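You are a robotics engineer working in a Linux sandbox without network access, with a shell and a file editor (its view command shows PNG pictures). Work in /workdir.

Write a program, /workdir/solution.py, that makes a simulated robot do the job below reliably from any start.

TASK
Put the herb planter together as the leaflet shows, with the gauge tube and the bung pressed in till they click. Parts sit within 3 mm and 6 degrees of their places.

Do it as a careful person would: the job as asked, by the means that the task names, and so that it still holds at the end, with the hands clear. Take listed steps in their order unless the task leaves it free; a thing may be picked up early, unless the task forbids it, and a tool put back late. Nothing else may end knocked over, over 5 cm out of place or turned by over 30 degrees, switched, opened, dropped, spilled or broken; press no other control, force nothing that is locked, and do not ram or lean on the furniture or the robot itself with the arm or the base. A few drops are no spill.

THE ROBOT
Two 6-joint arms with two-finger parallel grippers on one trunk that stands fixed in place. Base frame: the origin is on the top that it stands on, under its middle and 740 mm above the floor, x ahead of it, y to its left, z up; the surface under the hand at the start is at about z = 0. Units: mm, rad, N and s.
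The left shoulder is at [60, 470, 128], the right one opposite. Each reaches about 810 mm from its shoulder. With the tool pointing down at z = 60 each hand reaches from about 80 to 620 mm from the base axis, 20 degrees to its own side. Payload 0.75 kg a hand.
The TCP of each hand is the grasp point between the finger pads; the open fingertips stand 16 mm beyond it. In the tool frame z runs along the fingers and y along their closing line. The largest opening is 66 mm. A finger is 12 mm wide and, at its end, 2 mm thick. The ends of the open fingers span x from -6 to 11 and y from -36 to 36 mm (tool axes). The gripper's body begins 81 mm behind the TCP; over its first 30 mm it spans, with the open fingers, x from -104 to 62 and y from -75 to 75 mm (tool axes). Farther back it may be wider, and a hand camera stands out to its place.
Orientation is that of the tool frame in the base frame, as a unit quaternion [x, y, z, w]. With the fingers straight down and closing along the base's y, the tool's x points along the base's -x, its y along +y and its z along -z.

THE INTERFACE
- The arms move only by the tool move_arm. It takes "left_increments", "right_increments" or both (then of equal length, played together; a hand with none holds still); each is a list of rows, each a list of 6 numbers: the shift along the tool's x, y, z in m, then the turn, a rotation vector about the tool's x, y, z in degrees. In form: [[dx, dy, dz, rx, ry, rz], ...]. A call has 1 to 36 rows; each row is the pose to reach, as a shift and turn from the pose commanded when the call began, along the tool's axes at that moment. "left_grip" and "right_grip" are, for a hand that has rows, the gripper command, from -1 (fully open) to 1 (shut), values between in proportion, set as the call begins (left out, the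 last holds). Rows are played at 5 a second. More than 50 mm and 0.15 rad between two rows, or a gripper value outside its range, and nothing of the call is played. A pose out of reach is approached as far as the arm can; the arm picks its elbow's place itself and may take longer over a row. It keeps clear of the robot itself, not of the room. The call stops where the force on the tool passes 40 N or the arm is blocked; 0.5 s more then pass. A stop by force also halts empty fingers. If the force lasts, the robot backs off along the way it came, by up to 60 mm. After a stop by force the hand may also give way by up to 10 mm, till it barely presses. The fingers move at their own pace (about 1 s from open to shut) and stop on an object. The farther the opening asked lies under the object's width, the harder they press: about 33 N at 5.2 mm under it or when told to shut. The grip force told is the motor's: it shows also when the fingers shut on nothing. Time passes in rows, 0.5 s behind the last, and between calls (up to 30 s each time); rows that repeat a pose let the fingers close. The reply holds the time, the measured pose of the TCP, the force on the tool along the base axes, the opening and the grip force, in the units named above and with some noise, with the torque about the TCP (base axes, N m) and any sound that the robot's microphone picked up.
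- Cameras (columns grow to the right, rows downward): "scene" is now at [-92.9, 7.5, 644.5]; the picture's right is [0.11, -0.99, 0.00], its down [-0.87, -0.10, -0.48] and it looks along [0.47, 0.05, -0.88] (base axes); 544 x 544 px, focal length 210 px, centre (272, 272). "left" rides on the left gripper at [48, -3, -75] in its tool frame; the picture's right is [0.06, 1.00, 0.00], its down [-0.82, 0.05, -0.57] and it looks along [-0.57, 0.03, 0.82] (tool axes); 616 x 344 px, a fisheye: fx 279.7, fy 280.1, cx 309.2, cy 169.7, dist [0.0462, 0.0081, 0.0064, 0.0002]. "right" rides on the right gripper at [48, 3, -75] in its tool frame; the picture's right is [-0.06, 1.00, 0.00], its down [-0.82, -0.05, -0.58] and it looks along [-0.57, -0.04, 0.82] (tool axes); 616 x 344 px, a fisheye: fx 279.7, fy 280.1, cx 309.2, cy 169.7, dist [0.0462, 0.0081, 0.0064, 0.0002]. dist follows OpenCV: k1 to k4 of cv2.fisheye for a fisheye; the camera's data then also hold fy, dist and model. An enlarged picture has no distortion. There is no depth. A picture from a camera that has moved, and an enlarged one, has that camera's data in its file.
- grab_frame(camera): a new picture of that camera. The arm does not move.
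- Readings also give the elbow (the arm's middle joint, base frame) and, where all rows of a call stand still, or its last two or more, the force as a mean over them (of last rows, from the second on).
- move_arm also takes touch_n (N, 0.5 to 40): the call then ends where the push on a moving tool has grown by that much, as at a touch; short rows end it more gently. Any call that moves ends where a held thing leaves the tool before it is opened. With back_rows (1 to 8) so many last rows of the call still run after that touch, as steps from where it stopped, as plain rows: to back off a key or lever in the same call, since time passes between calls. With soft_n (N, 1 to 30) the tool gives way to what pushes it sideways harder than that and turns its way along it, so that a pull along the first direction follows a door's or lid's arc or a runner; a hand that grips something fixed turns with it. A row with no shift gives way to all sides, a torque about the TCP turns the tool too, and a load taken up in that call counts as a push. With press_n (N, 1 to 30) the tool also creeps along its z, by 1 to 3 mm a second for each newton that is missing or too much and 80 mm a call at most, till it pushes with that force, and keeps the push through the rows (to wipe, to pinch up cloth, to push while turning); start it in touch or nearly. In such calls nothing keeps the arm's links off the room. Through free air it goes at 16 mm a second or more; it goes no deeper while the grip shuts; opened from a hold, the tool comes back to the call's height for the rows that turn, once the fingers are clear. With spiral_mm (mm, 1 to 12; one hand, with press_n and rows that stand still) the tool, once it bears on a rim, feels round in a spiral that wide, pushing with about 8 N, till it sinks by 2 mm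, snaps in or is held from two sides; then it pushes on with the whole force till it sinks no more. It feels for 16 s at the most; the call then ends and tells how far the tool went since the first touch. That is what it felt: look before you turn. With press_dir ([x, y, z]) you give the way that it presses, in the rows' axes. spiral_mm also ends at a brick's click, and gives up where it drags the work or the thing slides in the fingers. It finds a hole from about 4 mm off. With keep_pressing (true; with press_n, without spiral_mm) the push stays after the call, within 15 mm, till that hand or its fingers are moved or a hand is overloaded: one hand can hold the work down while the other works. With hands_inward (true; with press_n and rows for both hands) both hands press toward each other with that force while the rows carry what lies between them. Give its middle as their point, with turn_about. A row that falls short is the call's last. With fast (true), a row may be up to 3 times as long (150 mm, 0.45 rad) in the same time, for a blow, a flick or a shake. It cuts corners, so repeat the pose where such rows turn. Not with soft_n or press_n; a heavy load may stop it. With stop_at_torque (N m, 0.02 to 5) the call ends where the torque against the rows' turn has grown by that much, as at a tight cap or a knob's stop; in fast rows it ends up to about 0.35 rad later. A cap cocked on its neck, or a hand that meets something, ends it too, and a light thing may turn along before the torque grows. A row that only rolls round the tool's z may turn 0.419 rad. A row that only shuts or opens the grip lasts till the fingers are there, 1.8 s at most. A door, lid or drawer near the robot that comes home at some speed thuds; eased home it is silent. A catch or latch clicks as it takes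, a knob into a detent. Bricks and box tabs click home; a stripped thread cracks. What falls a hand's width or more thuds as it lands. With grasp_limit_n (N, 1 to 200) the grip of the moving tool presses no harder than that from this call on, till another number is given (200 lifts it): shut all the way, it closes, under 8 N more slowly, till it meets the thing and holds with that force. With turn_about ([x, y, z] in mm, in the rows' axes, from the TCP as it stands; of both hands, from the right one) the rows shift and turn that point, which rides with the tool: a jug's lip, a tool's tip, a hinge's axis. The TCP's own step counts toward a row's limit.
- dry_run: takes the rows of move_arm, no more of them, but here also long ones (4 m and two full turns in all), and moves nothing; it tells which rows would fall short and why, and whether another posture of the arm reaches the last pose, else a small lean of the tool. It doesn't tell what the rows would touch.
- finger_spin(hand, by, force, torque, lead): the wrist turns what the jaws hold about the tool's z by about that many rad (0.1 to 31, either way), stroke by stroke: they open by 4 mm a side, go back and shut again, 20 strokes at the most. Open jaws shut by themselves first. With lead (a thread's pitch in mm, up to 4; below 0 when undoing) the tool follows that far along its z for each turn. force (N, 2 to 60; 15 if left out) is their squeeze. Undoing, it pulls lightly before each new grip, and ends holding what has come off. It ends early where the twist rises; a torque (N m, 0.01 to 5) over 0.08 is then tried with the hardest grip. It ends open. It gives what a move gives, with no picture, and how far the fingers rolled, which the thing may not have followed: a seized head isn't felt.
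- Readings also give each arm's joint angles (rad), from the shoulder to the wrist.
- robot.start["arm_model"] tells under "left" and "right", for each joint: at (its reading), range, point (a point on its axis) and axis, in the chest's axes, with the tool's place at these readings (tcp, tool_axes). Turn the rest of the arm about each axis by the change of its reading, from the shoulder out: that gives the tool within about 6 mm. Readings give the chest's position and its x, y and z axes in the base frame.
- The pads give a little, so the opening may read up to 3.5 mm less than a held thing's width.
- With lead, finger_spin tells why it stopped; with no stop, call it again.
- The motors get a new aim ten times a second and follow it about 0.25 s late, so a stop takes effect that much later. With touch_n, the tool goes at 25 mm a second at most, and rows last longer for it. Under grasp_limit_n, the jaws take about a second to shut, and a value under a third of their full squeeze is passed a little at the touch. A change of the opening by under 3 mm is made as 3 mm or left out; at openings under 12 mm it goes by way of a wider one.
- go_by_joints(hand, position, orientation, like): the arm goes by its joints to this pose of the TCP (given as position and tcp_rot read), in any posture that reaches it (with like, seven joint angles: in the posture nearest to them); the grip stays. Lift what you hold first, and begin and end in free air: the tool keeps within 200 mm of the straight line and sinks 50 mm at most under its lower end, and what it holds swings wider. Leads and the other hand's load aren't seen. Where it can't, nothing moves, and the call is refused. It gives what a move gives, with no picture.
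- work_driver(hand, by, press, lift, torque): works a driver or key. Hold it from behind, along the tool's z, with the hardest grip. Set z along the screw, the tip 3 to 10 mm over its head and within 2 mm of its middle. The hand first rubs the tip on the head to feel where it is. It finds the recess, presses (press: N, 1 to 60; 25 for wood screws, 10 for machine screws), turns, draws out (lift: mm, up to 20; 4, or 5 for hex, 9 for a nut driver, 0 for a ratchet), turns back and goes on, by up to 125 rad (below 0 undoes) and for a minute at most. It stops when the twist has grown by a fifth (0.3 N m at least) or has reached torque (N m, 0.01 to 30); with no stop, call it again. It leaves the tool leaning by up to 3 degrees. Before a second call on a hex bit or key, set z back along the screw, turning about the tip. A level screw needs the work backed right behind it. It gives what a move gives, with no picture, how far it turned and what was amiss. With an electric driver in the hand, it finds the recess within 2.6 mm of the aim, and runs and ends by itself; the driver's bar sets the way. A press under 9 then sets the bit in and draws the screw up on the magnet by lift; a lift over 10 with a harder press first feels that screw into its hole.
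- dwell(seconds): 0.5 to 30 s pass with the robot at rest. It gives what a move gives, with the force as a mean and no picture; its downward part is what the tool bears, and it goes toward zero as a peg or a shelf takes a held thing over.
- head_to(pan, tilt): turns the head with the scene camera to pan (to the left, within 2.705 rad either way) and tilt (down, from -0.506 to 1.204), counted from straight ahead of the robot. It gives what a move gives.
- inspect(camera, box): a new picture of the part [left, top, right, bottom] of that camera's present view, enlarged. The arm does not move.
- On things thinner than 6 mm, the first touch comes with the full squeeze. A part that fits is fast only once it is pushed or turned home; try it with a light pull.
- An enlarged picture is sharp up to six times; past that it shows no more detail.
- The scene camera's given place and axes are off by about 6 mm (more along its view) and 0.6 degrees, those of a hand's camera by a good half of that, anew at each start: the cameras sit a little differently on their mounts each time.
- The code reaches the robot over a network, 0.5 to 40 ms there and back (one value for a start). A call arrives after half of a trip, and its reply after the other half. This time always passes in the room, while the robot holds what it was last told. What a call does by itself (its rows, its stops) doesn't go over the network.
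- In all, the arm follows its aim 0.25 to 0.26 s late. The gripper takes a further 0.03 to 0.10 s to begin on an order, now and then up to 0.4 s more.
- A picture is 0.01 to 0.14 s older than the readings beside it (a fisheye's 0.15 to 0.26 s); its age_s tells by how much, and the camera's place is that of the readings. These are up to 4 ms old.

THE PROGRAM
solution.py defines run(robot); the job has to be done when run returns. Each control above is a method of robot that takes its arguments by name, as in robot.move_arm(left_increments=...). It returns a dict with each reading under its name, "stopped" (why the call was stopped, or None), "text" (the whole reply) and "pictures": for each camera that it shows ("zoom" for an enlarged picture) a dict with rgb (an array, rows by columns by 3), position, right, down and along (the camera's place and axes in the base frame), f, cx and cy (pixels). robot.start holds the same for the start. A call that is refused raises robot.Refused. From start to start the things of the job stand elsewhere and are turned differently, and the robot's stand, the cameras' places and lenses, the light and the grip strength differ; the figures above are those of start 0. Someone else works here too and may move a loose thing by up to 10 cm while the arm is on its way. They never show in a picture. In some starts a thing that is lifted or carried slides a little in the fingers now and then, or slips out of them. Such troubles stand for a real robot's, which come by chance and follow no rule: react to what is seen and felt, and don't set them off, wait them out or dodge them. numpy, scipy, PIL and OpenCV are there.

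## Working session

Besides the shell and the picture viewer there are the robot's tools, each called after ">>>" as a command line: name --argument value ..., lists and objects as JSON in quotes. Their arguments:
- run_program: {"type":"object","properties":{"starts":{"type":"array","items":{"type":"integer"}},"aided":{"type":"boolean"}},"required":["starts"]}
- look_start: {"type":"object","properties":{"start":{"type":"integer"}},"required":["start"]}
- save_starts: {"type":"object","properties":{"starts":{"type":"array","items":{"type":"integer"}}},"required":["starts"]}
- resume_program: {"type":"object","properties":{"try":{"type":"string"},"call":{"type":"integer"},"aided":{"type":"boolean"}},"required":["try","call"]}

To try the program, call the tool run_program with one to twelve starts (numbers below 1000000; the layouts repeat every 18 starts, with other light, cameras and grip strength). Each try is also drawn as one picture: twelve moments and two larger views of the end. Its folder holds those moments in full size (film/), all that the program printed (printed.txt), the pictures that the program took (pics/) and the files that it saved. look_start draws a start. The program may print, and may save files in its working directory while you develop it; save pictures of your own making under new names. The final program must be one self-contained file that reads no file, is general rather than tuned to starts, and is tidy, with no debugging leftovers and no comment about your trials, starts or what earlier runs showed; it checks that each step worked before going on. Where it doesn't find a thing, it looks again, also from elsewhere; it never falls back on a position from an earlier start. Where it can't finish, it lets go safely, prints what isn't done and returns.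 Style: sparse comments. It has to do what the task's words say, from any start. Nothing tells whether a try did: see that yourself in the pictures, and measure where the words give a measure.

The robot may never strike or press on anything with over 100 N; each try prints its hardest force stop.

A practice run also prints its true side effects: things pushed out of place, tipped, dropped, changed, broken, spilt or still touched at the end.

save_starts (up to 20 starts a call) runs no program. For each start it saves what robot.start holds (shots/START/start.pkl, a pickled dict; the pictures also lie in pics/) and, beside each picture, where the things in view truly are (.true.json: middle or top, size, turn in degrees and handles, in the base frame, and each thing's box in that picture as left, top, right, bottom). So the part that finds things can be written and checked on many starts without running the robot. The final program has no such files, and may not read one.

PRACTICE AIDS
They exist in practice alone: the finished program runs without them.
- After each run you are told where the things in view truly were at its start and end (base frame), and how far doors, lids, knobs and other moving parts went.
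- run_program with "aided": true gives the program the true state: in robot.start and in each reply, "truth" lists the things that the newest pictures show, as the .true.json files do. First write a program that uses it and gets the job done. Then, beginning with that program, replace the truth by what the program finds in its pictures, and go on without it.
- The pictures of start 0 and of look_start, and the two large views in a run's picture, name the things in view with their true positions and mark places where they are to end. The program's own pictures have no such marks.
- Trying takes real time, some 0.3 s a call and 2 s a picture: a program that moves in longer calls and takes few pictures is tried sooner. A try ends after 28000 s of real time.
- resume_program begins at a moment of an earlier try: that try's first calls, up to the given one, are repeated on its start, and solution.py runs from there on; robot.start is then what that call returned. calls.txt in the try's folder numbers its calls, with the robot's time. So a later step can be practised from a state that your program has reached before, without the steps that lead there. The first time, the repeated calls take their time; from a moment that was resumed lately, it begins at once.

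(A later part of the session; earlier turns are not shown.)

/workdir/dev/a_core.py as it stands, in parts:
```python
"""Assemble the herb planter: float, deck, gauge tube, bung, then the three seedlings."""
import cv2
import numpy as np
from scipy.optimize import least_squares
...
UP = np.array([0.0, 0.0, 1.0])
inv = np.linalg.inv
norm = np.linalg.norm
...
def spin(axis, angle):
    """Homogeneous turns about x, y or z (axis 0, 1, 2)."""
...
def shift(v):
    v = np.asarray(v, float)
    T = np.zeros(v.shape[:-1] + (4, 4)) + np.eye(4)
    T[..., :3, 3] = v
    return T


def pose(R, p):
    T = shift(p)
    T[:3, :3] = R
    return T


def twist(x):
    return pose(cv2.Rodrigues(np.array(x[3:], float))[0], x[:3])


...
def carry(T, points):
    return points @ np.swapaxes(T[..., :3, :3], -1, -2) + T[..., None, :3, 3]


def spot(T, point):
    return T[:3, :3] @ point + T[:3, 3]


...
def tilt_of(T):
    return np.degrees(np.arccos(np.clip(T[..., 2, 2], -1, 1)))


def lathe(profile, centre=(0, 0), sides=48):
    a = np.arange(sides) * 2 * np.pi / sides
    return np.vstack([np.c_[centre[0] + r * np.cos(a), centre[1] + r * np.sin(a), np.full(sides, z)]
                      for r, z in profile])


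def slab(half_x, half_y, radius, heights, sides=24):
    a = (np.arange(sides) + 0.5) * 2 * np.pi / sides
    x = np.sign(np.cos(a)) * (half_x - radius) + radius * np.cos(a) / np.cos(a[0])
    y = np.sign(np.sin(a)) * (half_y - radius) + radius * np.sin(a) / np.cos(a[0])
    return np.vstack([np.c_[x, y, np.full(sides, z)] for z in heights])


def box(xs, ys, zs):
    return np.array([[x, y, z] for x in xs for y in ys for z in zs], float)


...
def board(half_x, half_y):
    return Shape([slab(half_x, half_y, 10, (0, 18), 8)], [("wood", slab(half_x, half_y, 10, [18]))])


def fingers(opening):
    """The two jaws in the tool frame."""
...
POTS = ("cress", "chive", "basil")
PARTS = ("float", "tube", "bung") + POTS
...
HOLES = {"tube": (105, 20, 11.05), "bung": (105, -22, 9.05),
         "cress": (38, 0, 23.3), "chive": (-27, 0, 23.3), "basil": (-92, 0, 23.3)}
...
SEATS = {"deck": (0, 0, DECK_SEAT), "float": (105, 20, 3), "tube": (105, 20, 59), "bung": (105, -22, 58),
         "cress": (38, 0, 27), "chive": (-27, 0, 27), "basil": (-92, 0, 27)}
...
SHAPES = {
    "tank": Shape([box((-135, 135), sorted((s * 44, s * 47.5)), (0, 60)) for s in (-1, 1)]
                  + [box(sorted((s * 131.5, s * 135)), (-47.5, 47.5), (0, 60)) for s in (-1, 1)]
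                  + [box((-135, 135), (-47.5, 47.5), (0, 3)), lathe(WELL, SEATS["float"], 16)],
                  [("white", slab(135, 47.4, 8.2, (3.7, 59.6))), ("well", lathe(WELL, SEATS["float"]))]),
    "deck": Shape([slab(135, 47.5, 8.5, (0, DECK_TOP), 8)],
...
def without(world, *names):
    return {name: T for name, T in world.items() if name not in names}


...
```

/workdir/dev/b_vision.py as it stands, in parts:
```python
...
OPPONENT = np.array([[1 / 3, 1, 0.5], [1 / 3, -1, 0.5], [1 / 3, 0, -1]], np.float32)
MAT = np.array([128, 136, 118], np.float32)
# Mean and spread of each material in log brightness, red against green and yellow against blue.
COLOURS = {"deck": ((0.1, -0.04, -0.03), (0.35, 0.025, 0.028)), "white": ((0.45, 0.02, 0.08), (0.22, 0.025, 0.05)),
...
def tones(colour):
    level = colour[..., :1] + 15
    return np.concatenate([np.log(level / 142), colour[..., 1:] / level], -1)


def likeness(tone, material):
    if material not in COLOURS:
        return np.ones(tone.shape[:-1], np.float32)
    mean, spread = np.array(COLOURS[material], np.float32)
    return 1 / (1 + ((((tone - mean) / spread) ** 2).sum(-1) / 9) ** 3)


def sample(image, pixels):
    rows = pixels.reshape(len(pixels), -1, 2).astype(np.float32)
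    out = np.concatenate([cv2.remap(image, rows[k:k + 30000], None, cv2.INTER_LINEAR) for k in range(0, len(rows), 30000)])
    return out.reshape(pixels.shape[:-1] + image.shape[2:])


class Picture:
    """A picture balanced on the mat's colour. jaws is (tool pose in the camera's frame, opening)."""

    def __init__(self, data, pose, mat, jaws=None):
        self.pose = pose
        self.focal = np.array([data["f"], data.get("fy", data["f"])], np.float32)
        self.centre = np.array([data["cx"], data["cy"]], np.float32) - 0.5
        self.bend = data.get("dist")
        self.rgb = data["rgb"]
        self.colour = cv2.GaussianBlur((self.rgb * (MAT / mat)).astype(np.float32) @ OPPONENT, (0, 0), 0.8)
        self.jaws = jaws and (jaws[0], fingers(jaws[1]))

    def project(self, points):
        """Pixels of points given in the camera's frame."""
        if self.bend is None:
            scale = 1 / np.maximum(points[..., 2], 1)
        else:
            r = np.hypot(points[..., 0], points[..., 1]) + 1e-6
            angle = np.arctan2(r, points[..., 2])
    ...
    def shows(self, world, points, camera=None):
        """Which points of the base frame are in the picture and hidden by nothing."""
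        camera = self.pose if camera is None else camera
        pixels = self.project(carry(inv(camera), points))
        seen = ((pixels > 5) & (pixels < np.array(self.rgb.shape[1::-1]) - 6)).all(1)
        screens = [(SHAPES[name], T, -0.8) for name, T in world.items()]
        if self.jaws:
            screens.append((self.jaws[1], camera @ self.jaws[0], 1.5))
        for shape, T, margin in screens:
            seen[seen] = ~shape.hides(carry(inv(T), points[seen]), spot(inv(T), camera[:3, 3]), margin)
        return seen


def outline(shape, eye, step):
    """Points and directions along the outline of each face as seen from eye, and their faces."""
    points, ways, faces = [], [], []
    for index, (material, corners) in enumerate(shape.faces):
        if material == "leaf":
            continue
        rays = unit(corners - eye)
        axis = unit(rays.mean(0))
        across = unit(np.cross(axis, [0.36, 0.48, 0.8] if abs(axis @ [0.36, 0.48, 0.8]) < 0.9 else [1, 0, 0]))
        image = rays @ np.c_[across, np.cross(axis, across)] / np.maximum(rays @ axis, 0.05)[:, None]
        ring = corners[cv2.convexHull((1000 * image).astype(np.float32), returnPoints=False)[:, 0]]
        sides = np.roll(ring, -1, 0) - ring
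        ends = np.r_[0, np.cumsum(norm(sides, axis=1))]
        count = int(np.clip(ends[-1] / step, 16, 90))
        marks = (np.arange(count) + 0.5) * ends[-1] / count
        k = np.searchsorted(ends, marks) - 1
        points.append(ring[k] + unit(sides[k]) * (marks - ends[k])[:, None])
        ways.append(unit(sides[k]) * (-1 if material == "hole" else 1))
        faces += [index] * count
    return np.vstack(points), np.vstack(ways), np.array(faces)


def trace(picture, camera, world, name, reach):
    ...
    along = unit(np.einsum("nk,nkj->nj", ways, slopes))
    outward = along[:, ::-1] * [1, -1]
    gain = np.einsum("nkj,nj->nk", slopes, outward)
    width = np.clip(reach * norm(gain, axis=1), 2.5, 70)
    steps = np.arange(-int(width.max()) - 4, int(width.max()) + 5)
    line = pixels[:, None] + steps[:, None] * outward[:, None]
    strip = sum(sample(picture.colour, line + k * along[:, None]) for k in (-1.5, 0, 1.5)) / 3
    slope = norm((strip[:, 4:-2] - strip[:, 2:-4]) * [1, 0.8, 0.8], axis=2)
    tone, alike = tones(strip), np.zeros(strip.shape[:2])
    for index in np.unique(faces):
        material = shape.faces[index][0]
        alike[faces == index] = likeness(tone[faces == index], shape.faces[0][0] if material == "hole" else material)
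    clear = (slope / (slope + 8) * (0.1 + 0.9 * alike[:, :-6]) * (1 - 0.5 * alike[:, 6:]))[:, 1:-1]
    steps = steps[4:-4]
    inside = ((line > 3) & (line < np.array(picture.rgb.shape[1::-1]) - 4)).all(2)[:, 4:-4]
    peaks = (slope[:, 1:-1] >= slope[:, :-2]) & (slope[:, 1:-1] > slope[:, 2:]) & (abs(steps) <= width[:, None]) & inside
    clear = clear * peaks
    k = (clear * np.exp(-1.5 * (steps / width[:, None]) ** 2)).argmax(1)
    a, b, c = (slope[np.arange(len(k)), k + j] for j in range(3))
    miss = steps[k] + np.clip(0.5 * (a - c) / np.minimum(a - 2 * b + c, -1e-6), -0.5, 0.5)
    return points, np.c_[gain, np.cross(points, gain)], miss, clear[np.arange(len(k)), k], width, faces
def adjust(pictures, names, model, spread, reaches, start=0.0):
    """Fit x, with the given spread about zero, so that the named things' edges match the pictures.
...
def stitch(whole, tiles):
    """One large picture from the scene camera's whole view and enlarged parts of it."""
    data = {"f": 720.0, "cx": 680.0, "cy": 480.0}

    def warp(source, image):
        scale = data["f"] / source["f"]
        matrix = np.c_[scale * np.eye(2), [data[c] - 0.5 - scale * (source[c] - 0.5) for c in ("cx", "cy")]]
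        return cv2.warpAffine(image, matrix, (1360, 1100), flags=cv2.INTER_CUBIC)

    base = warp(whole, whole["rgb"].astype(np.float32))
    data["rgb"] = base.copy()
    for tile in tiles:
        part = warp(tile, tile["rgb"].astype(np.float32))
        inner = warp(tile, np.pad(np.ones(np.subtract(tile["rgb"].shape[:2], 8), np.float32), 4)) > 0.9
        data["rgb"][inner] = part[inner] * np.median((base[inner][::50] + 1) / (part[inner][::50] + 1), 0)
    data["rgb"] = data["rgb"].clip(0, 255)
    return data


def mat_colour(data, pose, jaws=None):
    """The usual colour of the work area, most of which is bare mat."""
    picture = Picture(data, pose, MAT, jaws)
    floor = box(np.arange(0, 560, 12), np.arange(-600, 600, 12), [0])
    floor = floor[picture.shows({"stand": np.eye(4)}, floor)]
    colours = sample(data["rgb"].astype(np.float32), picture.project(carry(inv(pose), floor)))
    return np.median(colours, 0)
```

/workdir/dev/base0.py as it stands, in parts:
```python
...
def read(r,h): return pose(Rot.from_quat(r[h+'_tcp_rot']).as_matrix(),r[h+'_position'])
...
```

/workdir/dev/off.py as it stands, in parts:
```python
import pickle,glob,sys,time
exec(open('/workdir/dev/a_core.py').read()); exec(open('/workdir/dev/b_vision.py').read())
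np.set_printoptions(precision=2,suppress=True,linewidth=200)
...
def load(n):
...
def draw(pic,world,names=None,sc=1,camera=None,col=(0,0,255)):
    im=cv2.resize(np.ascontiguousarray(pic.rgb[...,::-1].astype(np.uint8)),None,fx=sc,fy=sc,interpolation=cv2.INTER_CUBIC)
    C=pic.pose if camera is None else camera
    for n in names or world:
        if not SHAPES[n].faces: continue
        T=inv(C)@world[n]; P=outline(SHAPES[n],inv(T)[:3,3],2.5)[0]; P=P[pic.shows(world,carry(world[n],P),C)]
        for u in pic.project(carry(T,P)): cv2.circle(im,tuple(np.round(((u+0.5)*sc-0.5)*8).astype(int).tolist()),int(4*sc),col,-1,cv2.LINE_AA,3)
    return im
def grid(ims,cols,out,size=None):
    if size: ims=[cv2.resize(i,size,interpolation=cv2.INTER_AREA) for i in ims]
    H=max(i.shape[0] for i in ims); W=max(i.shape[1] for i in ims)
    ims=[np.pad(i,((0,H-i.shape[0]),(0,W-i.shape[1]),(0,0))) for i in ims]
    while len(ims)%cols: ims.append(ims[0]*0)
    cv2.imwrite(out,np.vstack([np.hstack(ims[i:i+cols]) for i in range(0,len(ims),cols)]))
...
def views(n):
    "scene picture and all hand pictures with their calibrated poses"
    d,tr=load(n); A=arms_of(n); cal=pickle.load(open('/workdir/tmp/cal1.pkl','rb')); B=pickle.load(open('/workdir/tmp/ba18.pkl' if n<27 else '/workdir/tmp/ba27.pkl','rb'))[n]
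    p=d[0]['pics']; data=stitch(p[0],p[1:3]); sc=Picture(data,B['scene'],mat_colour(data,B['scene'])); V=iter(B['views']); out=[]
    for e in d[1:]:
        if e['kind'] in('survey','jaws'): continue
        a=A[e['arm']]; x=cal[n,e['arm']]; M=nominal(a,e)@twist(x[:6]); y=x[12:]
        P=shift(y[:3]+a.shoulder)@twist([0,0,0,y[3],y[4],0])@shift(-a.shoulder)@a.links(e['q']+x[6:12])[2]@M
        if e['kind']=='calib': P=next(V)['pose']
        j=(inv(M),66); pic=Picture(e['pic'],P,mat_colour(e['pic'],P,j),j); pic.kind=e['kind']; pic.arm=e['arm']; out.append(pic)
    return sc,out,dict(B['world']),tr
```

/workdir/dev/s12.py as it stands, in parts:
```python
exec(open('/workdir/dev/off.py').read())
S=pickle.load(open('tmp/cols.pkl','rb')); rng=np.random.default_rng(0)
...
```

```bash
cd /workdir && python3 - <<'E'
s=open('dev/b_vision.py').read()
a=s.index("# Mean and spread of each"); b=s.index("def sample(")
s=s[:a]+'''# Mean, spread and correlations of each material in log brightness, red against green and yellow against blue.
COLOURS = {
    "mat": ((-0.17, -0.069, 0.090), (0.26, 0.022, 0.024), (0.1, -0.3, 0.09)),
    "deck": ((0.02, -0.050, -0.016), (0.27, 0.020, 0.026), (0.2, -0.2, 0.08)),
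    "well": ((-0.54, -0.007, 0.100), (0.23, 0.022, 0.032), (0.0, -0.3, 0.53)),
    "wood": ((0.17, 0.129, 0.289), (0.25, 0.054, 0.061), (-0.2, -0.3, 0.83)),
    "white": ((0.30, 0.002, 0.070), (0.24, 0.032, 0.052), (-0.1, -0.7, 0.54)),
    "red": ((-0.39, 0.943, 0.570), (0.29, 0.233, 0.130), (-0.4, -0.4, 0.97)),
    "green": ((-0.38, -0.443, 0.212), (0.42, 0.091, 0.060), (0.1, -0.6, -0.27)),
    "yellow": ((-0.21, 0.217, 0.830), (0.32, 0.070, 0.106), (-0.4, -0.1, 0.66)),
    "leaf": ((-0.75, -0.424, 0.497), (0.41, 0.135, 0.137), (0.2, 0.2, -0.41)),
    "soil": ((-0.67, 0.133, 0.189), (0.33, 0.035, 0.028), (0.2, 0.0, 0.32)),
    "blue": ((-0.35, -0.233, -0.375), (0.35, 0.055, 0.081), (-0.4, -0.4, 0.85)),
    "orange": ((-0.42, 0.637, 0.697), (0.33, 0.126, 0.079), (-0.4, -0.2, 0.86)),
    "black": ((-1.3, 0.0, 0.03), (0.25, 0.04, 0.06), (0.0, 0.0, 0.3)),
}


def classify(colour):
    """For each material, how likely (0 to 255) each pixel shows it."""
    level = colour[..., :1] + 15
    tone = np.concatenate([np.log(level / 142), colour[..., 1:] / level], -1)
    density = {}
    for material, (mean, spread, (a, b, c)) in COLOURS.items():
        whiten = inv(np.linalg.cholesky(np.array([[1, a, b], [a, 1, c], [b, c, 1]]) * np.outer(spread, spread)))
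        miss = cv2.transform(tone, np.c_[whiten, -whiten @ mean])
        density[material] = float(np.linalg.det(whiten)) * cv2.pow(1 + cv2.transform(miss * miss, np.full((1, 3), 0.2)), -4)
    total = (sum(density.values()) + 0.05) / 255
    density["glass"] = density["deck"] + density["white"] + density["well"]
    density["white"] += 0.5 * density["well"]
    density["leaf"] += 0.5 * (density["green"] + density["soil"])
    return {material: (value / total).astype(np.uint8) for material, value in density.items()}


'''+s[b:]
s=s.replace('''        self.rgb = data["rgb"]
        self.colour = cv2.GaussianBlur((self.rgb * (MAT / mat)).astype(np.float32) @ OPPONENT, (0, 0), 0.8)
        self.jaws = jaws and (jaws[0], fingers(jaws[1]))
''','''        self.rgb = data["rgb"]
        self.jaws = jaws and (jaws[0], fingers(jaws[1]))
        floor = box(np.arange(0, 560, 10), np.arange(-600, 600, 10), [0])
        floor = floor[self.shows(world, floor)]
        if len(floor) > 60:
            mat = np.median(sample(self.rgb, self.project(carry(inv(pose), floor))), 0) + 1
        self.mat = mat
        self.colour = cv2.GaussianBlur((self.rgb * (MAT / mat)).astype(np.float32) @ OPPONENT, (0, 0), 0.8)
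        self.odds = classify(self.colour)
''').replace("def __init__(self, data, pose, mat, jaws=None):","def __init__(self, data, pose, world, mat=MAT, jaws=None):")
s=s.replace('''    tone, alike = tones(strip), np.zeros(strip.shape[:2])
    for index in np.unique(faces):
        material = shape.faces[index][0]
        alike[faces == index] = likeness(tone[faces == index], shape.faces[0][0] if material == "hole" else material)
''','''    alike = np.zeros(strip.shape[:2])
    for index in np.unique(faces):
        material = shape.faces[index][0]
        odds = sample(picture.odds[shape.faces[0][0] if material == "hole" else material], line[faces == index]) / 255
        alike[faces == index] = 0.5 + 0.5 * odds if material == "glass" else np.sqrt(odds)
''')
a=s.index("def mat_colour")
s=s[:a].replace('data["rgb"] = data["rgb"].clip(0, 255)','data["rgb"] = data["rgb"].clip(0, 255).astype(np.uint8)')+'''# ---------------------------------------------------------------- finding things

FLATS = ("leaflet", "tank", "deck", "gauge board", "seedling board")
# The tilts (degrees) at which each part can rest.
POSTURES = {"float": (0, 90), "tube": (0, 92, 180), "bung": (0, 90, 180), **dict.fromkeys(POTS, (0, 77, 90))}


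def probes(name):
    """Groups of points (material, points, weight): on the thing its material shows, beside it not."""
    shape = SHAPES[name]
    material, corners = shape.faces[0]
    if name == "leaflet":
        def front(xs, ts):
            return np.array([[x, 96 * t - 96, 265 * t] for x in xs for t in ts])
        return [(material, front(np.linspace(-195, 195, 8), (0.04, 0.2, 0.5)), 1),
                (material, np.r_[front((-225, 225), (0.05, 0.2, 0.35)), front(np.linspace(-190, 190, 6), [-0.06])], -1)]
    if not shape.profile:
        x, y, z = corners.max(0)
        inner = box(np.linspace(6 - x, x - 6, 11), (6 - y, 0, y - 6), [z])
        outer = np.r_[box(np.linspace(-x, x, 6) * 0.9, (-y - 8, y + 8), [z]), box((-x - 8, x + 8), (-y / 2, 0, y / 2), [z])]
        if name == "deck":
            holes = np.array(list(HOLES.values()))
            inner = inner[(norm(inner[:, None, :2] - holes[:, :2], axis=2) > holes[:, 2] + 3).all(1)]
            return [(material, inner, 1), (material, outer, -0.5), (material, holes * [1, 1, 0] + z * UP, -0.5)]
        return [(material, inner, 1), (material, outer, -1)]
    groups = []
    for material, profile in shape.profile:
        radii, heights = np.transpose(profile)
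        zs = np.linspace(heights[0], heights[-1], 2 * int(1 + (heights[-1] - heights[0]) // 16) + 1)[1::2]
        rings = [(np.interp(z, heights, radii), z) for z in zs]
        weight = 1 / len(shape.profile)
        if material == "leaf":
            groups.append((material, lathe([(6, z) for z in zs], sides=3), weight))
            continue
        groups.append((material, np.array([[r * c, r * s, z] for r, z in rings
                                           for c, s in ((0.6, -0.7), (0.9, 0), (0.6, 0.7))]), weight))
        groups.append((material, np.array([[0, s * (r + 3.5), z] for r, z in rings for s in (-1, 1)]), -0.6 * weight))
    return groups


def agreement(picture, name, poses):
    """How well the colours fit the thing at each pose, 1 at best."""
    T = inv(picture.pose) @ poses
    if SHAPES[name].profile:
        eye = -np.einsum("nij,ni->nj", T[:, :3, :3], T[:, :3, 3])
        T = T @ spin(2, np.arctan2(eye[:, 1], eye[:, 0]))
    T = T.astype(np.float32)
    return sum(weight / 255 * sample(picture.odds[material], picture.project(carry(T, points.astype(np.float32)))).mean(1)
               for material, points, weight in probes(name))


def ground(world, xy, margin=0.0):
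    """The height of what a thing at xy would rest on."""
    height = np.zeros(len(xy))
    for name in set(world) & set(FLATS[1:]):
        local = carry(inv(world[name]), np.c_[xy, height])[:, :2]
        top = 3 if name == "tank" else SHAPES[name].high[2]
        if name == "gauge board":
            top = np.where(np.hypot(local[:, 0], abs(abs(local[:, 1]) - 35) - 35) < 7, 9.5, top)
        over = (abs(local) < SHAPES[name].high[:2] + margin).all(1)
        height = np.maximum(height, over * (world[name][2, 3] + top))
    return height


def heart(name):
    """The middle of a thing without its leaves."""
    return np.array([0, 0, 26.0]) if name in POTS else SHAPES[name].middle


def resting(name, tilt):
    """The pose of a thing that rests at this tilt (degrees) on z = 0, its middle over the origin."""
    T = spin(1, np.radians(tilt)) @ shift(-heart(name))
    solid = np.vstack([corners for material, corners in SHAPES[name].faces if material != "leaf"])
    return shift(-UP * (carry(T, solid)[:, 2].min() if tilt else T[2, 3])) @ T


def guesses(picture, world, name, area):
    """The poses within area (x and y ranges) whose colours fit best, unlike each other."""
    step = 8 if name in FLATS else 5 if name in POTS else 2.5
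    xy = box(*[np.arange(*limits, step) for limits in area], [0])[:, :2]
    key = {"float": "red", "tube": "white"}.get(name, SHAPES[name].faces[0][0])
    radius = {"leaflet": 100, "bung": 6, "float": 40}.get(name, 30)
    near = cv2.dilate(cv2.blur(picture.odds[key], (3, 3)), np.ones((int(
        2 * radius * picture.focal[0] / norm(picture.pose[:3, 3] - [*xy.mean(0), 0])) + 1,) * 2, np.uint8))
    found = []
    for tilt in POSTURES.get(name, [0]):
        places = np.c_[xy, 0 * xy[:, 0] if name in FLATS else ground(world, xy, -3 if tilt % 180 else 4)]
        rest = resting(name, tilt)
        tops = places + spot(rest, heart(name)) + 8 * UP
        good = sample(near, picture.project(carry(inv(picture.pose), tops))[:, None])[:, 0] > 110
        places = places[good][picture.shows({k: world[k] for k in ("leaflet", "stand") if k in world}, tops[good])]
        turns = (np.radians(np.arange(-126, -53, 4)) if name == "leaflet" else np.arange(60) * np.pi / 30 if name in FLATS
                 else np.arange(32) * np.pi / 16 if tilt % 180 else [0])
        for turn in turns if len(places) else ():
            poses = shift(places) @ (spin(2, turn) @ rest)
            score = agreement(picture, name, poses)
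            found += [(score[k], tilt, poses[k]) for k in np.argsort(-score)[:6]]
    found.sort(key=lambda entry: -entry[0])
    chosen, ends = [], box([0], [0], [0, 60]) if name in PARTS else box([-100, 100], [0], [0])
    for score, tilt, T in found:
        if score < max(0.15, found[0][0] - 0.35) or len(chosen) == (12 if name == "tube" else 6):
            break
        if all(norm(carry(T - other, ends), axis=1).max() > 4 * step for other in chosen):
            chosen.append(T)
    return chosen


def refine(pictures, world, name, T, spread, reaches):
    """Move a thing from T so that its edges match. spread is for x, y, z, tilt and turn. Returns (support, pose)."""
    centre = shift(spot(T, heart(name)))

    def model(x):
        return [p.pose for p in pictures], {**world, name: centre @ twist(x) @ inv(centre) @ T}
    x, support = adjust(pictures, [name], model, np.array(spread)[[0, 0, 1, 2, 2, 3]] + 1e-4, reaches)
    share, count = support[0, name]
    return share * count / (count + 12), model(x)[1][name]


def locate(pictures, world, name, area, known=(), lift=0.0):
    """The best (score, pose) of a thing in the first picture, among the known poses and a search of the area."""
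    world, best = without(world, name), (0.0, None)
    for T in [*known, *(guesses(pictures[0], world, name, area) if area else ())]:
        if name in FLATS:
            support, T = refine(pictures, world, name, T, (15, lift, 0, 0.1), (20, 14, 9, 6, 4, 3))
        else:
            lying = 30 < tilt_of(T) < 150
            reaches = np.array([8, 6, 4, 3, 2, 2]) * (1 if name in POTS else 0.7)
            support, T = refine(pictures, world, name, T, (5, 1 + lift, 0.07 if lying else 0.01, 0.2), reaches)
        score = support * np.sqrt(max(0, agreement(pictures[0], name, T[None])[0]))
        if score > best[0]:
            best = score, T
    return best
'''
open('dev/b_vision.py','w').write(s)
s=open('dev/off.py').read()
s=s.replace("sc=Picture(data,B['scene'],mat_colour(data,B['scene']))","sc=Picture(data,B['scene'],{'stand':np.eye(4)})").replace("pic=Picture(e['pic'],P,mat_colour(e['pic'],P,j),j)","pic=Picture(e['pic'],P,B['world'],out[-1].mat if out else MAT,j)")
open('dev/off.py','w').write(s)
E
cat > dev/s13.py <<'E'
exec(open('/workdir/dev/off.py').read())
W=pickle.load(open('tmp/w2.pkl','rb')); B={**pickle.load(open('tmp/ba18.pkl','rb')),**pickle.load(open('tmp/ba27.pkl','rb'))}
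for n in map(int,sys.argv[1:]):
    d,tr=load(n); p=d[0]['pics']; t0=time.time(); world={'stand':np.eye(4)}; pic=Picture(stitch(p[0],p[1:3]),B[n]['scene'],world); line=''
    for k in FLATS+POTS+('bung','float','tube'):
        t1=time.time(); sc,T=locate([pic],world,k,((300,720) if k=='leaflet' else (-20,560),(-480,480)))
        if T is None: line+=f' {k[:4]} NONE'; continue
        world[k]=T; h=heart(k); e=norm(spot(T,h)-spot(W[n][k],h)); ax=2 if k in PARTS else 0; c=T[:3,ax]@W[n][k][:3,ax]; ang=np.degrees(np.arccos(np.clip(abs(c) if 'board' in k else c,-1,1)))
        line+=f' {k[:4]} {sc:.2f}'+(f' [!{e:.0f}mm {ang:.0f}deg]' if e>3 or ang>6 else '')+(f'({time.time()-t1:.0f}s)' if n==18 else '')
    print(n,line,round(time.time()-t0),'s',flush=True); cv2.imwrite(f'tmp/s{n}.png',draw(pic,world)[300:800,200:1160])
E
export OMP_NUM_THREADS=1; python3 dev/s13.py $(seq 18 26) > tmp/o1 & python3 dev/s13.py $(seq 27 35) > tmp/o2; wait; cat tmp/o1 tmp/o2
```

```text
18  leaf 0.47 [!3mm 1deg](0s) tank 0.61(1s) deck 0.91(0s) gaug 0.86(0s) seed 0.35 [!5mm 0deg](0s) cres 0.76(0s) chiv 0.64(0s) basi 0.77(0s) bung 0.42 [!9mm 2deg](0s) floa 0.67 [!6mm 2deg](1s) tube 0.53(3s) 9 s
19  leaf 0.41 [!3mm 0deg] tank 0.61 deck 0.95 gaug 0.87 seed 0.32 [!5mm 0deg] cres 0.73 chiv 0.69 basi 0.72 bung 0.60 floa 0.63 tube 0.61 9 s
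20  leaf 0.40 [!4mm 0deg] tank 0.61 deck 0.94 gaug 0.83 seed 0.39 cres 0.75 chiv 0.59 basi 0.64 bung 0.61 floa 0.74 tube 0.57 [!4mm 1deg] 8 s
21  leaf 0.46 [!3mm 0deg] tank 0.70 deck 0.94 gaug 0.83 seed 0.35 cres 0.74 chiv 0.69 basi 0.73 bung 0.46 [!1mm 93deg] floa 0.69 tube 0.59 [!3mm 0deg] 7 s
22  leaf 0.47 tank 0.33 deck 0.78 gaug 0.78 seed 0.50 [!6mm 0deg] cres 0.79 chiv 0.67 [!7mm 1deg] basi 0.81 bung 0.46 [!1mm 92deg] floa 0.71 tube 0.46 [!5mm 1deg] 6 s
23  leaf 0.49 [!4mm 0deg] tank 0.59 deck 0.92 gaug 0.80 seed 0.50 cres 0.75 chiv 0.68 basi 0.65 bung 0.55 [!1mm 98deg] floa 0.68 [!26mm 1deg] tube 0.63 7 s
24  leaf 0.49 tank 0.57 deck 0.90 gaug 0.82 seed 0.50 cres 0.67 chiv 0.66 basi 0.69 bung 0.71 floa 0.74 [!10mm 17deg] tube 0.46 [!96mm 90deg] 6 s
25  leaf 0.47 [!4mm 0deg] tank 0.57 deck 0.91 gaug 0.71 seed 0.44 cres 0.76 chiv 0.61 [!5mm 0deg] basi 0.66 bung 0.66 floa 0.72 tube 0.56 [!16mm 99deg] 8 s
26  leaf 0.48 [!4mm 0deg] tank 0.67 deck 0.94 gaug 0.80 seed 0.46 cres 0.69 chiv 0.71 [!5mm 3deg] basi 0.71 bung 0.65 floa 0.75 tube 0.53 7 s
27  leaf 0.42 [!3mm 0deg] tank 0.62 deck 0.92 gaug 0.87 seed 0.67 cres 0.70 chiv 0.72 [!31mm 121deg] basi 0.63 bung 0.57 [!5mm 76deg] floa 0.63 [!11mm 17deg] tube 0.50 [!91mm 94deg] 7 s
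28  leaf 0.42 [!3mm 0deg] tank 0.63 deck 0.95 gaug 0.84 seed 0.49 cres 0.78 chiv 0.75 basi 0.80 bung 0.77 floa 0.45 [!6mm 0deg] tube 0.56 [!4mm 0deg] 7 s
29  leaf 0.45 tank 0.64 deck 0.77 gaug 0.81 seed 0.53 [!5mm 0deg] cres 0.79 chiv 0.68 [!6mm 1deg] basi 0.81 bung 0.50 [!1mm 93deg] floa 0.58 tube 0.60 9 s
30  leaf 0.47 [!3mm 0deg] tank 0.64 deck 0.70 gaug 0.87 seed 0.63 cres 0.78 [!3mm 1deg] chiv 0.73 basi 0.74 bung 0.62 [!5mm 77deg] floa 0.64 [!9mm 11deg] tube 0.44 [!445mm 93deg] 7 s
31  leaf 0.41 [!3mm 0deg] tank 0.59 deck 0.93 gaug 0.82 seed 0.32 [!430mm 0deg] cres 0.58 [!19mm 0deg] chiv 0.50 [!22mm 1deg] basi 0.58 [!20mm 0deg] bung 0.70 floa 0.51 tube 0.47 [!133mm 81deg] 7 s
32  leaf 0.49 [!4mm 0deg] tank 0.66 deck 0.95 gaug 0.76 seed 0.38 cres 0.74 chiv 0.72 basi 0.72 bung 0.57 [!5mm 77deg] floa 0.73 [!25mm 1deg] tube 0.54 [!15mm 103deg] 7 s
33  leaf 0.46 tank 0.63 deck 0.94 gaug 0.71 seed 0.46 cres 0.74 chiv 0.57 basi 0.69 bung 0.52 [!1mm 96deg] floa 0.65 tube 0.59 [!4mm 1deg] 6 s
34  leaf 0.42 [!3mm 0deg] tank 0.64 deck 0.95 gaug 0.81 seed 0.41 [!5mm 0deg] cres 0.73 chiv 0.72 basi 0.72 bung 0.47 [!2mm 93deg] floa 0.70 tube 0.50 [!104mm 95deg] 7 s
35  leaf 0.47 [!4mm 0deg] tank 0.63 deck 0.95 gaug 0.76 seed 0.43 [!5mm 0deg] cres 0.79 chiv 0.77 basi 0.82 bung 0.73 floa 0.67 [!70mm 92deg] tube 0.67 10 s
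```

```bash
cd /workdir && cat > dev/s14.py <<'E'
exec(open('/workdir/dev/off.py').read())
W=pickle.load(open('tmp/w2.pkl','rb')); B={**pickle.load(open('tmp/ba18.pkl','rb')),**pickle.load(open('tmp/ba27.pkl','rb'))}
ims=[]
for n in (24,25,27,30,31,32,34,22):
    d,tr=load(n); p=d[0]['pics']; world=W[n]; pic=Picture(stitch(p[0],p[1:3]),B[n]['scene'],{'stand':np.eye(4)})
    T=world['tube']; u=pic.project(spot(inv(pic.pose)@T,[0,0,32])).astype(int); s=np.s_[u[1]-50:u[1]+50,u[0]-50:u[0]+50]
    print(n,agreement(pic,'tube',T[None]),locate([pic],world,'tube',None,[T])[0],refine([pic],world,'tube',T,(1,1,.01,.01),(2,2))[0],np.array([agreement(pic,'tube',g[None])[0] for g in guesses(pic,without(world,'tube'),'tube',((-20,560),(-480,480)))]))
    ims+=[cv2.resize(x,None,fx=3,fy=3,interpolation=cv2.INTER_CUBIC) for x in(pic.rgb[s][...,::-1],np.dstack([pic.odds[k][s] for k in('deck','mat','white')]))]
grid(ims,6,'tmp/a.png')
E
python3 dev/s14.py
```

```text
24 [0.63] 0.564656814915206 0.7115828936954596 [0.75 0.73 0.72 0.7  0.7  0.7  0.69 0.66 0.65 0.63 0.62 0.62]
25 [0.63] 0.5165129152204794 0.6611245393040185 [0.83 0.73 0.72 0.72 0.72 0.72 0.68 0.68 0.68 0.68 0.68 0.67]
27 [0.63] 0.43879924611823823 0.5566275206247103 [0.76 0.75 0.74 0.72 0.7  0.7  0.7  0.69 0.67 0.67 0.64 0.64]
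30 [0.65] 0.4761649936062444 0.5919309101713748 [0.74 0.74 0.72 0.71 0.71 0.7  0.7  0.7  0.69 0.68 0.68 0.68]
31 [0.65] 0.5379405502244854 0.6555129566322597 [0.72 0.71 0.71 0.69 0.68 0.68 0.68 0.67 0.67 0.67 0.67 0.67]
32 [0.64] 0.5706247789312366 0.7441945924468449 [0.76 0.76 0.72 0.71 0.7  0.7  0.7  0.7  0.7  0.69 0.68 0.68]
34 [0.73] 0.6025411114730274 0.7242059653767585 [0.84 0.81 0.8  0.79 0.72 0.71 0.71 0.71 0.7  0.7  0.7  0.7 ]
22 [0.46] 0.4577905948692932 0.6832721991825851 [0.71 0.7  0.69 0.68 0.68 0.67 0.66 0.66 0.66 0.66 0.65 0.65]
```

View /workdir/tmp/a.png

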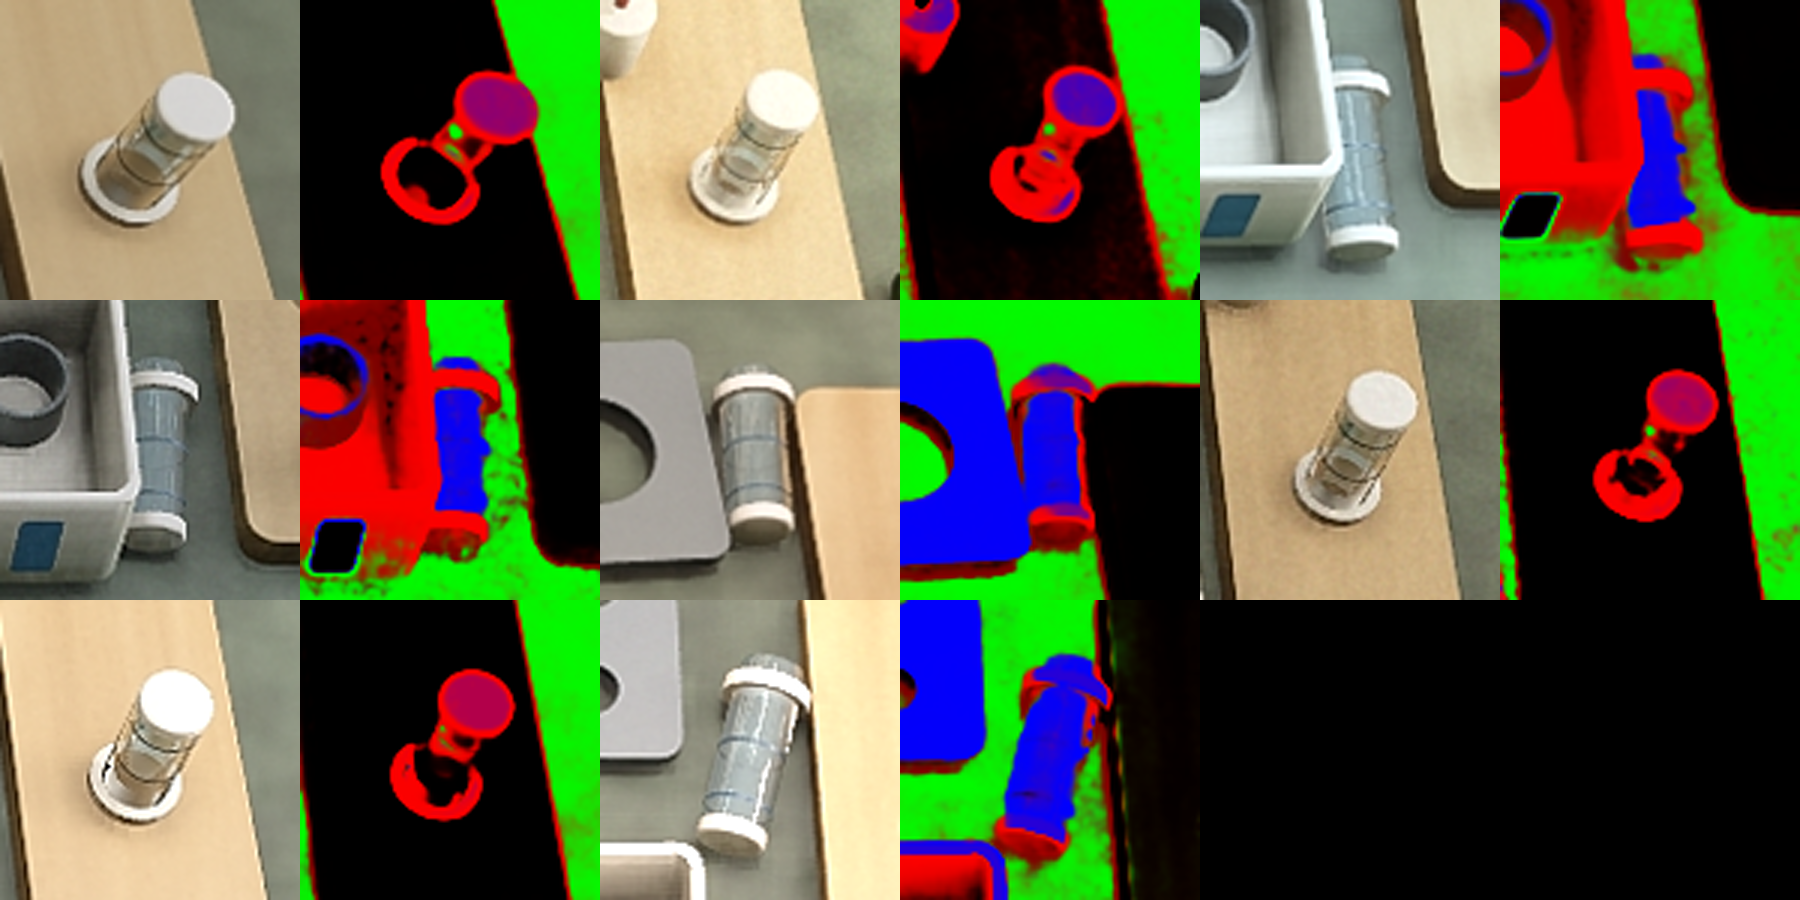

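```bash
cd /workdir && python3 - <<'E'
s=open('dev/b_vision.py').read()
a=s.index("COLOURS = {"); b=s.index("def sample(")
s=s[:a]+'''COLOURS = (
    ("mat", (-0.17, -0.069, 0.090), (0.26, 0.022, 0.024), (0.1, -0.3, 0.09)),
    ("deck", (0.15, -0.045, -0.022), (0.09, 0.020, 0.024), (0.0, 0.0, 0.08)),
    ("deck", (-0.40, -0.055, -0.010), (0.25, 0.024, 0.030), (0.0, 0.0, 0.08)),
    ("well", (-0.54, -0.007, 0.100), (0.23, 0.022, 0.032), (0.0, -0.3, 0.53)),
    ("wood", (0.17, 0.129, 0.289), (0.25, 0.054, 0.061), (-0.2, -0.3, 0.83)),
    ("white", (0.47, -0.005, 0.035), (0.09, 0.028, 0.040), (0.0, 0.0, 0.40)),
    ("grey", (0.10, 0.010, 0.110), (0.18, 0.032, 0.045), (-0.1, -0.4, 0.54)),
    ("red", (-0.39, 0.943, 0.570), (0.29, 0.233, 0.130), (-0.4, -0.4, 0.97)),
    ("green", (-0.38, -0.443, 0.212), (0.42, 0.091, 0.060), (0.1, -0.6, -0.27)),
    ("yellow", (-0.21, 0.217, 0.830), (0.32, 0.070, 0.106), (-0.4, -0.1, 0.66)),
    ("leaf", (-0.75, -0.424, 0.497), (0.41, 0.135, 0.137), (0.2, 0.2, -0.41)),
    ("soil", (-0.67, 0.133, 0.189), (0.33, 0.035, 0.028), (0.2, 0.0, 0.32)),
    ("blue", (-0.35, -0.233, -0.375), (0.35, 0.055, 0.081), (-0.4, -0.4, 0.85)),
    ("orange", (-0.42, 0.637, 0.697), (0.33, 0.126, 0.079), (-0.4, -0.2, 0.86)),
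    ("black", (-1.3, 0.0, 0.03), (0.25, 0.04, 0.06), (0.0, 0.0, 0.3)),
)
# Other colours that may show where a material is, and how much they count.
KIN = {"white": {"grey": 0.75, "well": 0.3}, "glass": {"deck": 1, "white": 0.7, "grey": 0.7, "well": 0.7},
       "leaf": {"green": 0.5, "soil": 0.5}, "wood": dict.fromkeys(("yellow", "orange", "blue", "leaf", "soil"), 0.5)}


def classify(colour):
    """For each material, how likely (0 to 255) each pixel shows it."""
    level = colour[..., :1] + 15
    tone = np.concatenate([np.log(level / 142), colour[..., 1:] / level], -1)
    density = {"glass": 0}
    for material, mean, spread, (a, b, c) in COLOURS:
        whiten = inv(np.linalg.cholesky(np.array([[1, a, b], [a, 1, c], [b, c, 1]]) * np.outer(spread, spread)))
        miss = cv2.transform(tone, np.c_[whiten, -whiten @ mean])
        fall = cv2.pow(1 + cv2.transform(miss * miss, np.full((1, 3), 0.2)), -4)
        density[material] = density.get(material, 0) + float(np.linalg.det(whiten)) * fall
    total = (sum(density.values()) + 0.05) / 255
    return {material: ((value + sum(k * density[m] for m, k in KIN.get(material, {}).items())) / total).astype(np.uint8)
            for material, value in density.items()}


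'''+s[b:]
s=s.replace('''def outline(shape''','''    def masked(self, world, names):
        """A copy in which the named things show neither white nor glass."""
        mask = np.ones(self.rgb.shape[:2], np.uint8)
        for name in set(names) & set(world):
            T = inv(self.pose) @ world[name]
            points, _, faces = outline(SHAPES[name], inv(T)[:3, 3], 2.5)
            cv2.fillPoly(mask, [self.project(carry(T, points[faces == 0])).round().astype(np.int32)], 0)
        mask, other = cv2.erode(mask, np.ones((3, 3), np.uint8)), copy.copy(self)
        other.odds = {**self.odds, **{material: self.odds[material] * mask for material in ("white", "glass")}}
        return other


def outline(shape''').replace("        return seen\n\n\n    def masked","        return seen\n\n    def masked")
s=s.replace('''    share, count = support[0, name]
    return share * count / (count + 12), model(x)[1][name]''','''    shares, counts = np.minimum(list(support.values()), 60).T
    return shares @ counts / (counts.sum() + 8), model(x)[1][name]''')
s=s.replace('''        weight = 1 / len(shape.profile)
''','''        weight = {"glass": 0.1, "white": 0.4}[material] if name == "tube" else 1 / len(shape.profile)
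''')
s=s.replace('''        groups.append((material, np.array([[0, s * (r + 3.5), z] for r, z in rings for s in (-1, 1)]), -0.6 * weight))
    return groups''','''        groups.append((material, np.array([[0, s * (r + 3.5), z] for r, z in rings for s in (-1, 1)]), -0.6 * weight))
    return groups''')
s=s.replace('''        if score > best[0]:
            best = score, T''','''        apart = name not in FLATS[3:] or all(norm((T - world[k])[:2, 3]) > 70 for k in set(world) & set(FLATS[3:]))
        if score > best[0] and apart:
            best = score, T''')
open('dev/b_vision.py','w').write(s)
s=open('dev/a_core.py').read().replace("import cv2\n","import copy\n\nimport cv2\n"); open('dev/a_core.py','w').write(s)
s=open('dev/s13.py').read()
s=s.replace("sc,T=locate([pic],world,k,","""ps=[pic.masked(world,('tank','leaflet','float')) if k=='tube' else pic]; sc,T=locate(ps,world,k,""")
s=s.replace("        if T is None:","""        if MULTI and k in PARTS and T is not None:
            c=spot(T,heart(k)); near=sorted([q for q in hp if q.kind=='calib' and q.shows({},c[None])[0]],key=lambda q:norm(q.pose[:3,3]-c))[:2]
            sc,T=locate(ps+near,world,k,((c[0]-80,c[0]+80),(c[1]-80,c[1]+80)),[T],4 if near else 0)
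        if T is None:""").replace("line=''","line=''; hp=views(n)[1] if MULTI else 0").replace("for n in map","MULTI=1\nfor n in map").replace("if e>3 or","if e>(7 if k in FLATS else 3) or").replace("line+=f' {k[:4]} {sc:.2f}'","line+=f' {k[:2]} {sc:.2f}'")
open('dev/s13.py','w').write(s)
E
export OMP_NUM_THREADS=1; python3 dev/s13.py $(seq 18 26) > tmp/o1 & python3 dev/s13.py $(seq 27 35) > tmp/o2; wait; cat tmp/o1 tmp/o2
```

```text
18  le 0.44(0s) ta 0.55(1s) de 0.83(0s) ga 0.86(0s) se 0.48(0s) cr 0.78(1s) ch 0.69(1s) ba 0.79(1s) bu 0.43 [!2mm 95deg](1s) fl 0.76(1s) tu 0.62(4s) 13 s
19  le 0.38 ta 0.59 de 0.87 ga 0.87 se 0.39 cr 0.63 ch 0.66 ba 0.60 bu 0.72 fl 0.72 tu 0.61 14 s
20  le 0.37 ta 0.58 de 0.85 ga 0.83 se 0.49 cr 0.78 ch 0.65 ba 0.74 bu 0.78 fl 0.77 tu 0.54 15 s
21  le 0.43 ta 0.65 de 0.86 ga 0.84 se 0.46 cr 0.78 ch 0.74 ba 0.78 bu 0.46 [!16mm 180deg] fl 0.61 tu 0.66 16 s
22  le 0.44 ta 0.55 de 0.71 ga 0.36 se 0.51 cr 0.83 ch 0.69 ba 0.78 bu 0.43 [!3mm 88deg] fl 0.72 tu 0.58 17 s
23  le 0.46 ta 0.56 de 0.86 ga 0.66 [!7mm 0deg] se 0.34 [!7mm 1deg] cr 0.80 ch 0.70 ba 0.70 bu 0.48 [!2mm 95deg] fl 0.63 tu 0.62 16 s
24  le 0.48 ta 0.58 de 0.82 ga 0.82 se 0.53 cr 0.71 ch 0.71 ba 0.70 bu 0.72 fl 0.82 [!2mm 18deg] tu 0.49 [!5mm 1deg] 13 s
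25  le 0.45 ta 0.45 [!0mm 180deg] de 0.84 ga 0.51 [!7mm 0deg] se 0.51 cr 0.75 ch 0.67 ba 0.72 bu 0.75 fl 0.68 tu 0.58 [!4mm 1deg] 16 s
26  le 0.45 ta 0.64 de 0.86 ga 0.77 se 0.56 cr 0.74 ch 0.70 ba 0.79 bu 0.70 fl 0.76 tu 0.63 14 s
27  le 0.39 ta 0.57 de 0.84 ga 0.87 se 0.76 cr 0.74 ch 0.68 [!30mm 120deg] ba 0.73 bu 0.44 [!6mm 64deg] fl 0.79 tu 0.52 15 s
28  le 0.39 ta 0.58 de 0.88 ga 0.84 se 0.54 cr 0.83 ch 0.77 ba 0.79 bu 0.84 fl 0.68 tu 0.68 14 s
29  le 0.42 ta 0.59 de 0.71 ga 0.54 se 0.57 cr 0.84 ch 0.64 ba 0.80 bu 0.50 [!7mm 0deg] fl 0.62 tu 0.58 17 s
30  le 0.44 ta 0.57 de 0.63 ga 0.85 se 0.67 cr 0.69 ch 0.74 ba 0.72 bu 0.51 [!6mm 68deg] fl 0.83 tu 0.46 15 s
31  le 0.40 ta 0.61 de 0.85 ga 0.52 se 0.32 [!8mm 0deg] cr 0.77 ch 0.69 ba 0.77 bu 0.79 fl 0.50 tu 0.66 15 s
32  le 0.47 ta 0.62 de 0.86 ga 0.61 [!8mm 0deg] se 0.37 [!8mm 1deg] cr 0.73 ch 0.70 ba 0.73 bu 0.47 [!8mm 1deg] fl 0.66 tu 0.60 15 s
33  le 0.44 ta 0.59 de 0.87 ga 0.58 se 0.56 cr 0.79 ch 0.66 ba 0.74 bu 0.38 [!2mm 96deg] fl 0.69 tu 0.60 [!3mm 1deg] 15 s
34  le 0.38 ta 0.57 de 0.86 ga 0.59 se 0.50 cr 0.78 ch 0.77 ba 0.79 bu 0.44 [!3mm 94deg] fl 0.71 tu 0.65 [!3mm 1deg] 13 s
35  le 0.44 ta 0.56 de 0.87 ga 0.73 se 0.51 cr 0.84 ch 0.76 ba 0.84 bu 0.79 fl 0.59 tu 0.67 17 s
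```

```bash
cd /workdir && python3 - <<'E'
s=open('dev/b_vision.py').read()
s=s.replace('''        return [(material, inner, 1), (material, outer, -1)]
''','''        well = [(material, lathe([(15.3, 25), (15.3, 20)], SEATS["float"], 12), -0.4)] if name == "tank" else []
        return [(material, inner, 1), (material, outer, -1), *well]
''')
s=s.replace('''np.array([[0, s * (r + 3.5), z] for r, z in rings for s in (-1, 1)]), -0.6 * weight))''','''np.array([[0, s * (max(r, widest) + 3.5), z] for r, z in rings for s in (-1, 1)]),
                       -0.6 * weight))''').replace("    groups = []\n","    groups, widest = [], shape.high[0] if name == \"bung\" else 0\n")
s=s.replace('''    for score, tilt, T in found:
        if score < max(0.15, found[0][0] - 0.35) or len(chosen) == (12 if name == "tube" else 6):
            break
        if all(norm(carry(T - other, ends), axis=1).max() > 4 * step for other in chosen):
            chosen.append(T)
    return chosen''','''    for score, tilt, T in found:
        alike = [other for lean, other in chosen if lean == tilt]
        if (score > max(0.1, found[0][0] - 0.35) and len(alike) < (2 if tilt % 180 == 0 and name in PARTS else 5)
                and all(norm(carry(T - other, ends), axis=1).max() > 4 * step for other in alike)):
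            chosen.append((tilt, T))
    return [T for _, T in chosen]''')
open('dev/b_vision.py','w').write(s)
s=open('dev/a_core.py').read()
s=s.replace('''[("wood", slab(half_x, half_y, 10, [18]))])''','''[("wood", slab(half_x, half_y, 10, z)) for z in ([18], [0, 18])])''')
open('dev/a_core.py','w').write(s)
E
export OMP_NUM_THREADS=1; python3 dev/s13.py $(seq 18 26) > tmp/o1 & python3 dev/s13.py $(seq 27 35) > tmp/o2; wait; cat tmp/o1 tmp/o2
```

```text
18  le 0.44(0s) ta 0.50(1s) de 0.83(0s) ga 0.85(0s) se 0.54(0s) cr 0.78(2s) ch 0.69(2s) ba 0.79(2s) bu 0.43 [!2mm 93deg](1s) fl 0.76(1s) tu 0.62(3s) 17 s
19  le 0.38 ta 0.53 de 0.87 ga 0.86 se 0.60 cr 0.63 ch 0.66 ba 0.60 bu 0.38 [!4mm 94deg] fl 0.72 tu 0.61 19 s
20  le 0.37 ta 0.55 de 0.85 ga 0.82 se 0.70 cr 0.78 ch 0.65 ba 0.74 bu 0.47 [!1mm 19deg] fl 0.77 tu 0.54 16 s
21  le 0.43 ta 0.57 de 0.86 ga 0.83 se 0.62 cr 0.78 ch 0.74 ba 0.78 bu 0.45 [!7mm 1deg] fl 0.61 tu 0.66 17 s
22  le 0.44 ta 0.52 de 0.71 ga 0.65 se 0.72 cr 0.83 ch 0.69 ba 0.78 bu 0.54 [!4mm 64deg] fl 0.73 tu 0.58 19 s
23  le 0.46 ta 0.47 de 0.86 ga 0.76 se 0.66 cr 0.80 ch 0.70 ba 0.70 bu 0.76 fl 0.63 tu 0.62 19 s
24  le 0.48 ta 0.57 de 0.82 ga 0.81 se 0.53 cr 0.71 ch 0.71 ba 0.70 bu 0.71 fl 0.82 [!2mm 18deg] tu 0.49 [!5mm 1deg] 17 s
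25  le 0.45 ta 0.54 de 0.84 ga 0.66 se 0.64 cr 0.75 ch 0.67 ba 0.72 bu 0.75 fl 0.68 tu 0.59 [!4mm 1deg] 15 s
26  le 0.45 ta 0.59 de 0.86 ga 0.76 se 0.59 cr 0.74 ch 0.70 ba 0.79 bu 0.70 fl 0.76 tu 0.63 17 s
27  le 0.39 ta 0.53 de 0.84 ga 0.85 se 0.78 cr 0.74 ch 0.68 [!30mm 121deg] ba 0.73 bu 0.45 [!6mm 64deg] fl 0.79 tu 0.52 16 s
28  le 0.39 ta 0.55 de 0.88 ga 0.83 se 0.78 cr 0.83 ch 0.77 ba 0.79 bu 0.84 fl 0.68 tu 0.68 16 s
29  le 0.42 ta 0.51 de 0.71 ga 0.80 se 0.72 cr 0.84 ch 0.64 ba 0.80 bu 0.46 [!8mm 0deg] fl 0.62 tu 0.58 16 s
30  le 0.44 ta 0.54 de 0.63 ga 0.84 se 0.67 cr 0.69 ch 0.74 ba 0.72 bu 0.52 [!6mm 68deg] fl 0.83 tu 0.46 16 s
31  le 0.40 ta 0.57 de 0.85 ga 0.81 se 0.53 cr 0.77 ch 0.69 ba 0.77 bu 0.79 fl 0.50 tu 0.67 17 s
32  le 0.47 ta 0.61 de 0.86 ga 0.73 se 0.54 cr 0.73 ch 0.70 ba 0.73 bu 0.51 [!8mm 1deg] fl 0.66 tu 0.61 18 s
33  le 0.44 ta 0.49 de 0.87 ga 0.72 se 0.67 cr 0.79 ch 0.66 ba 0.74 bu 0.53 [!4mm 63deg] fl 0.70 tu 0.60 [!3mm 1deg] 18 s
34  le 0.38 ta 0.56 de 0.86 ga 0.80 se 0.57 cr 0.78 ch 0.77 ba 0.79 bu 0.44 [!3mm 94deg] fl 0.72 tu 0.65 [!3mm 1deg] 15 s
35  le 0.44 ta 0.48 de 0.87 ga 0.71 se 0.57 cr 0.84 ch 0.76 ba 0.84 bu 0.79 fl 0.59 tu 0.67 19 s
```

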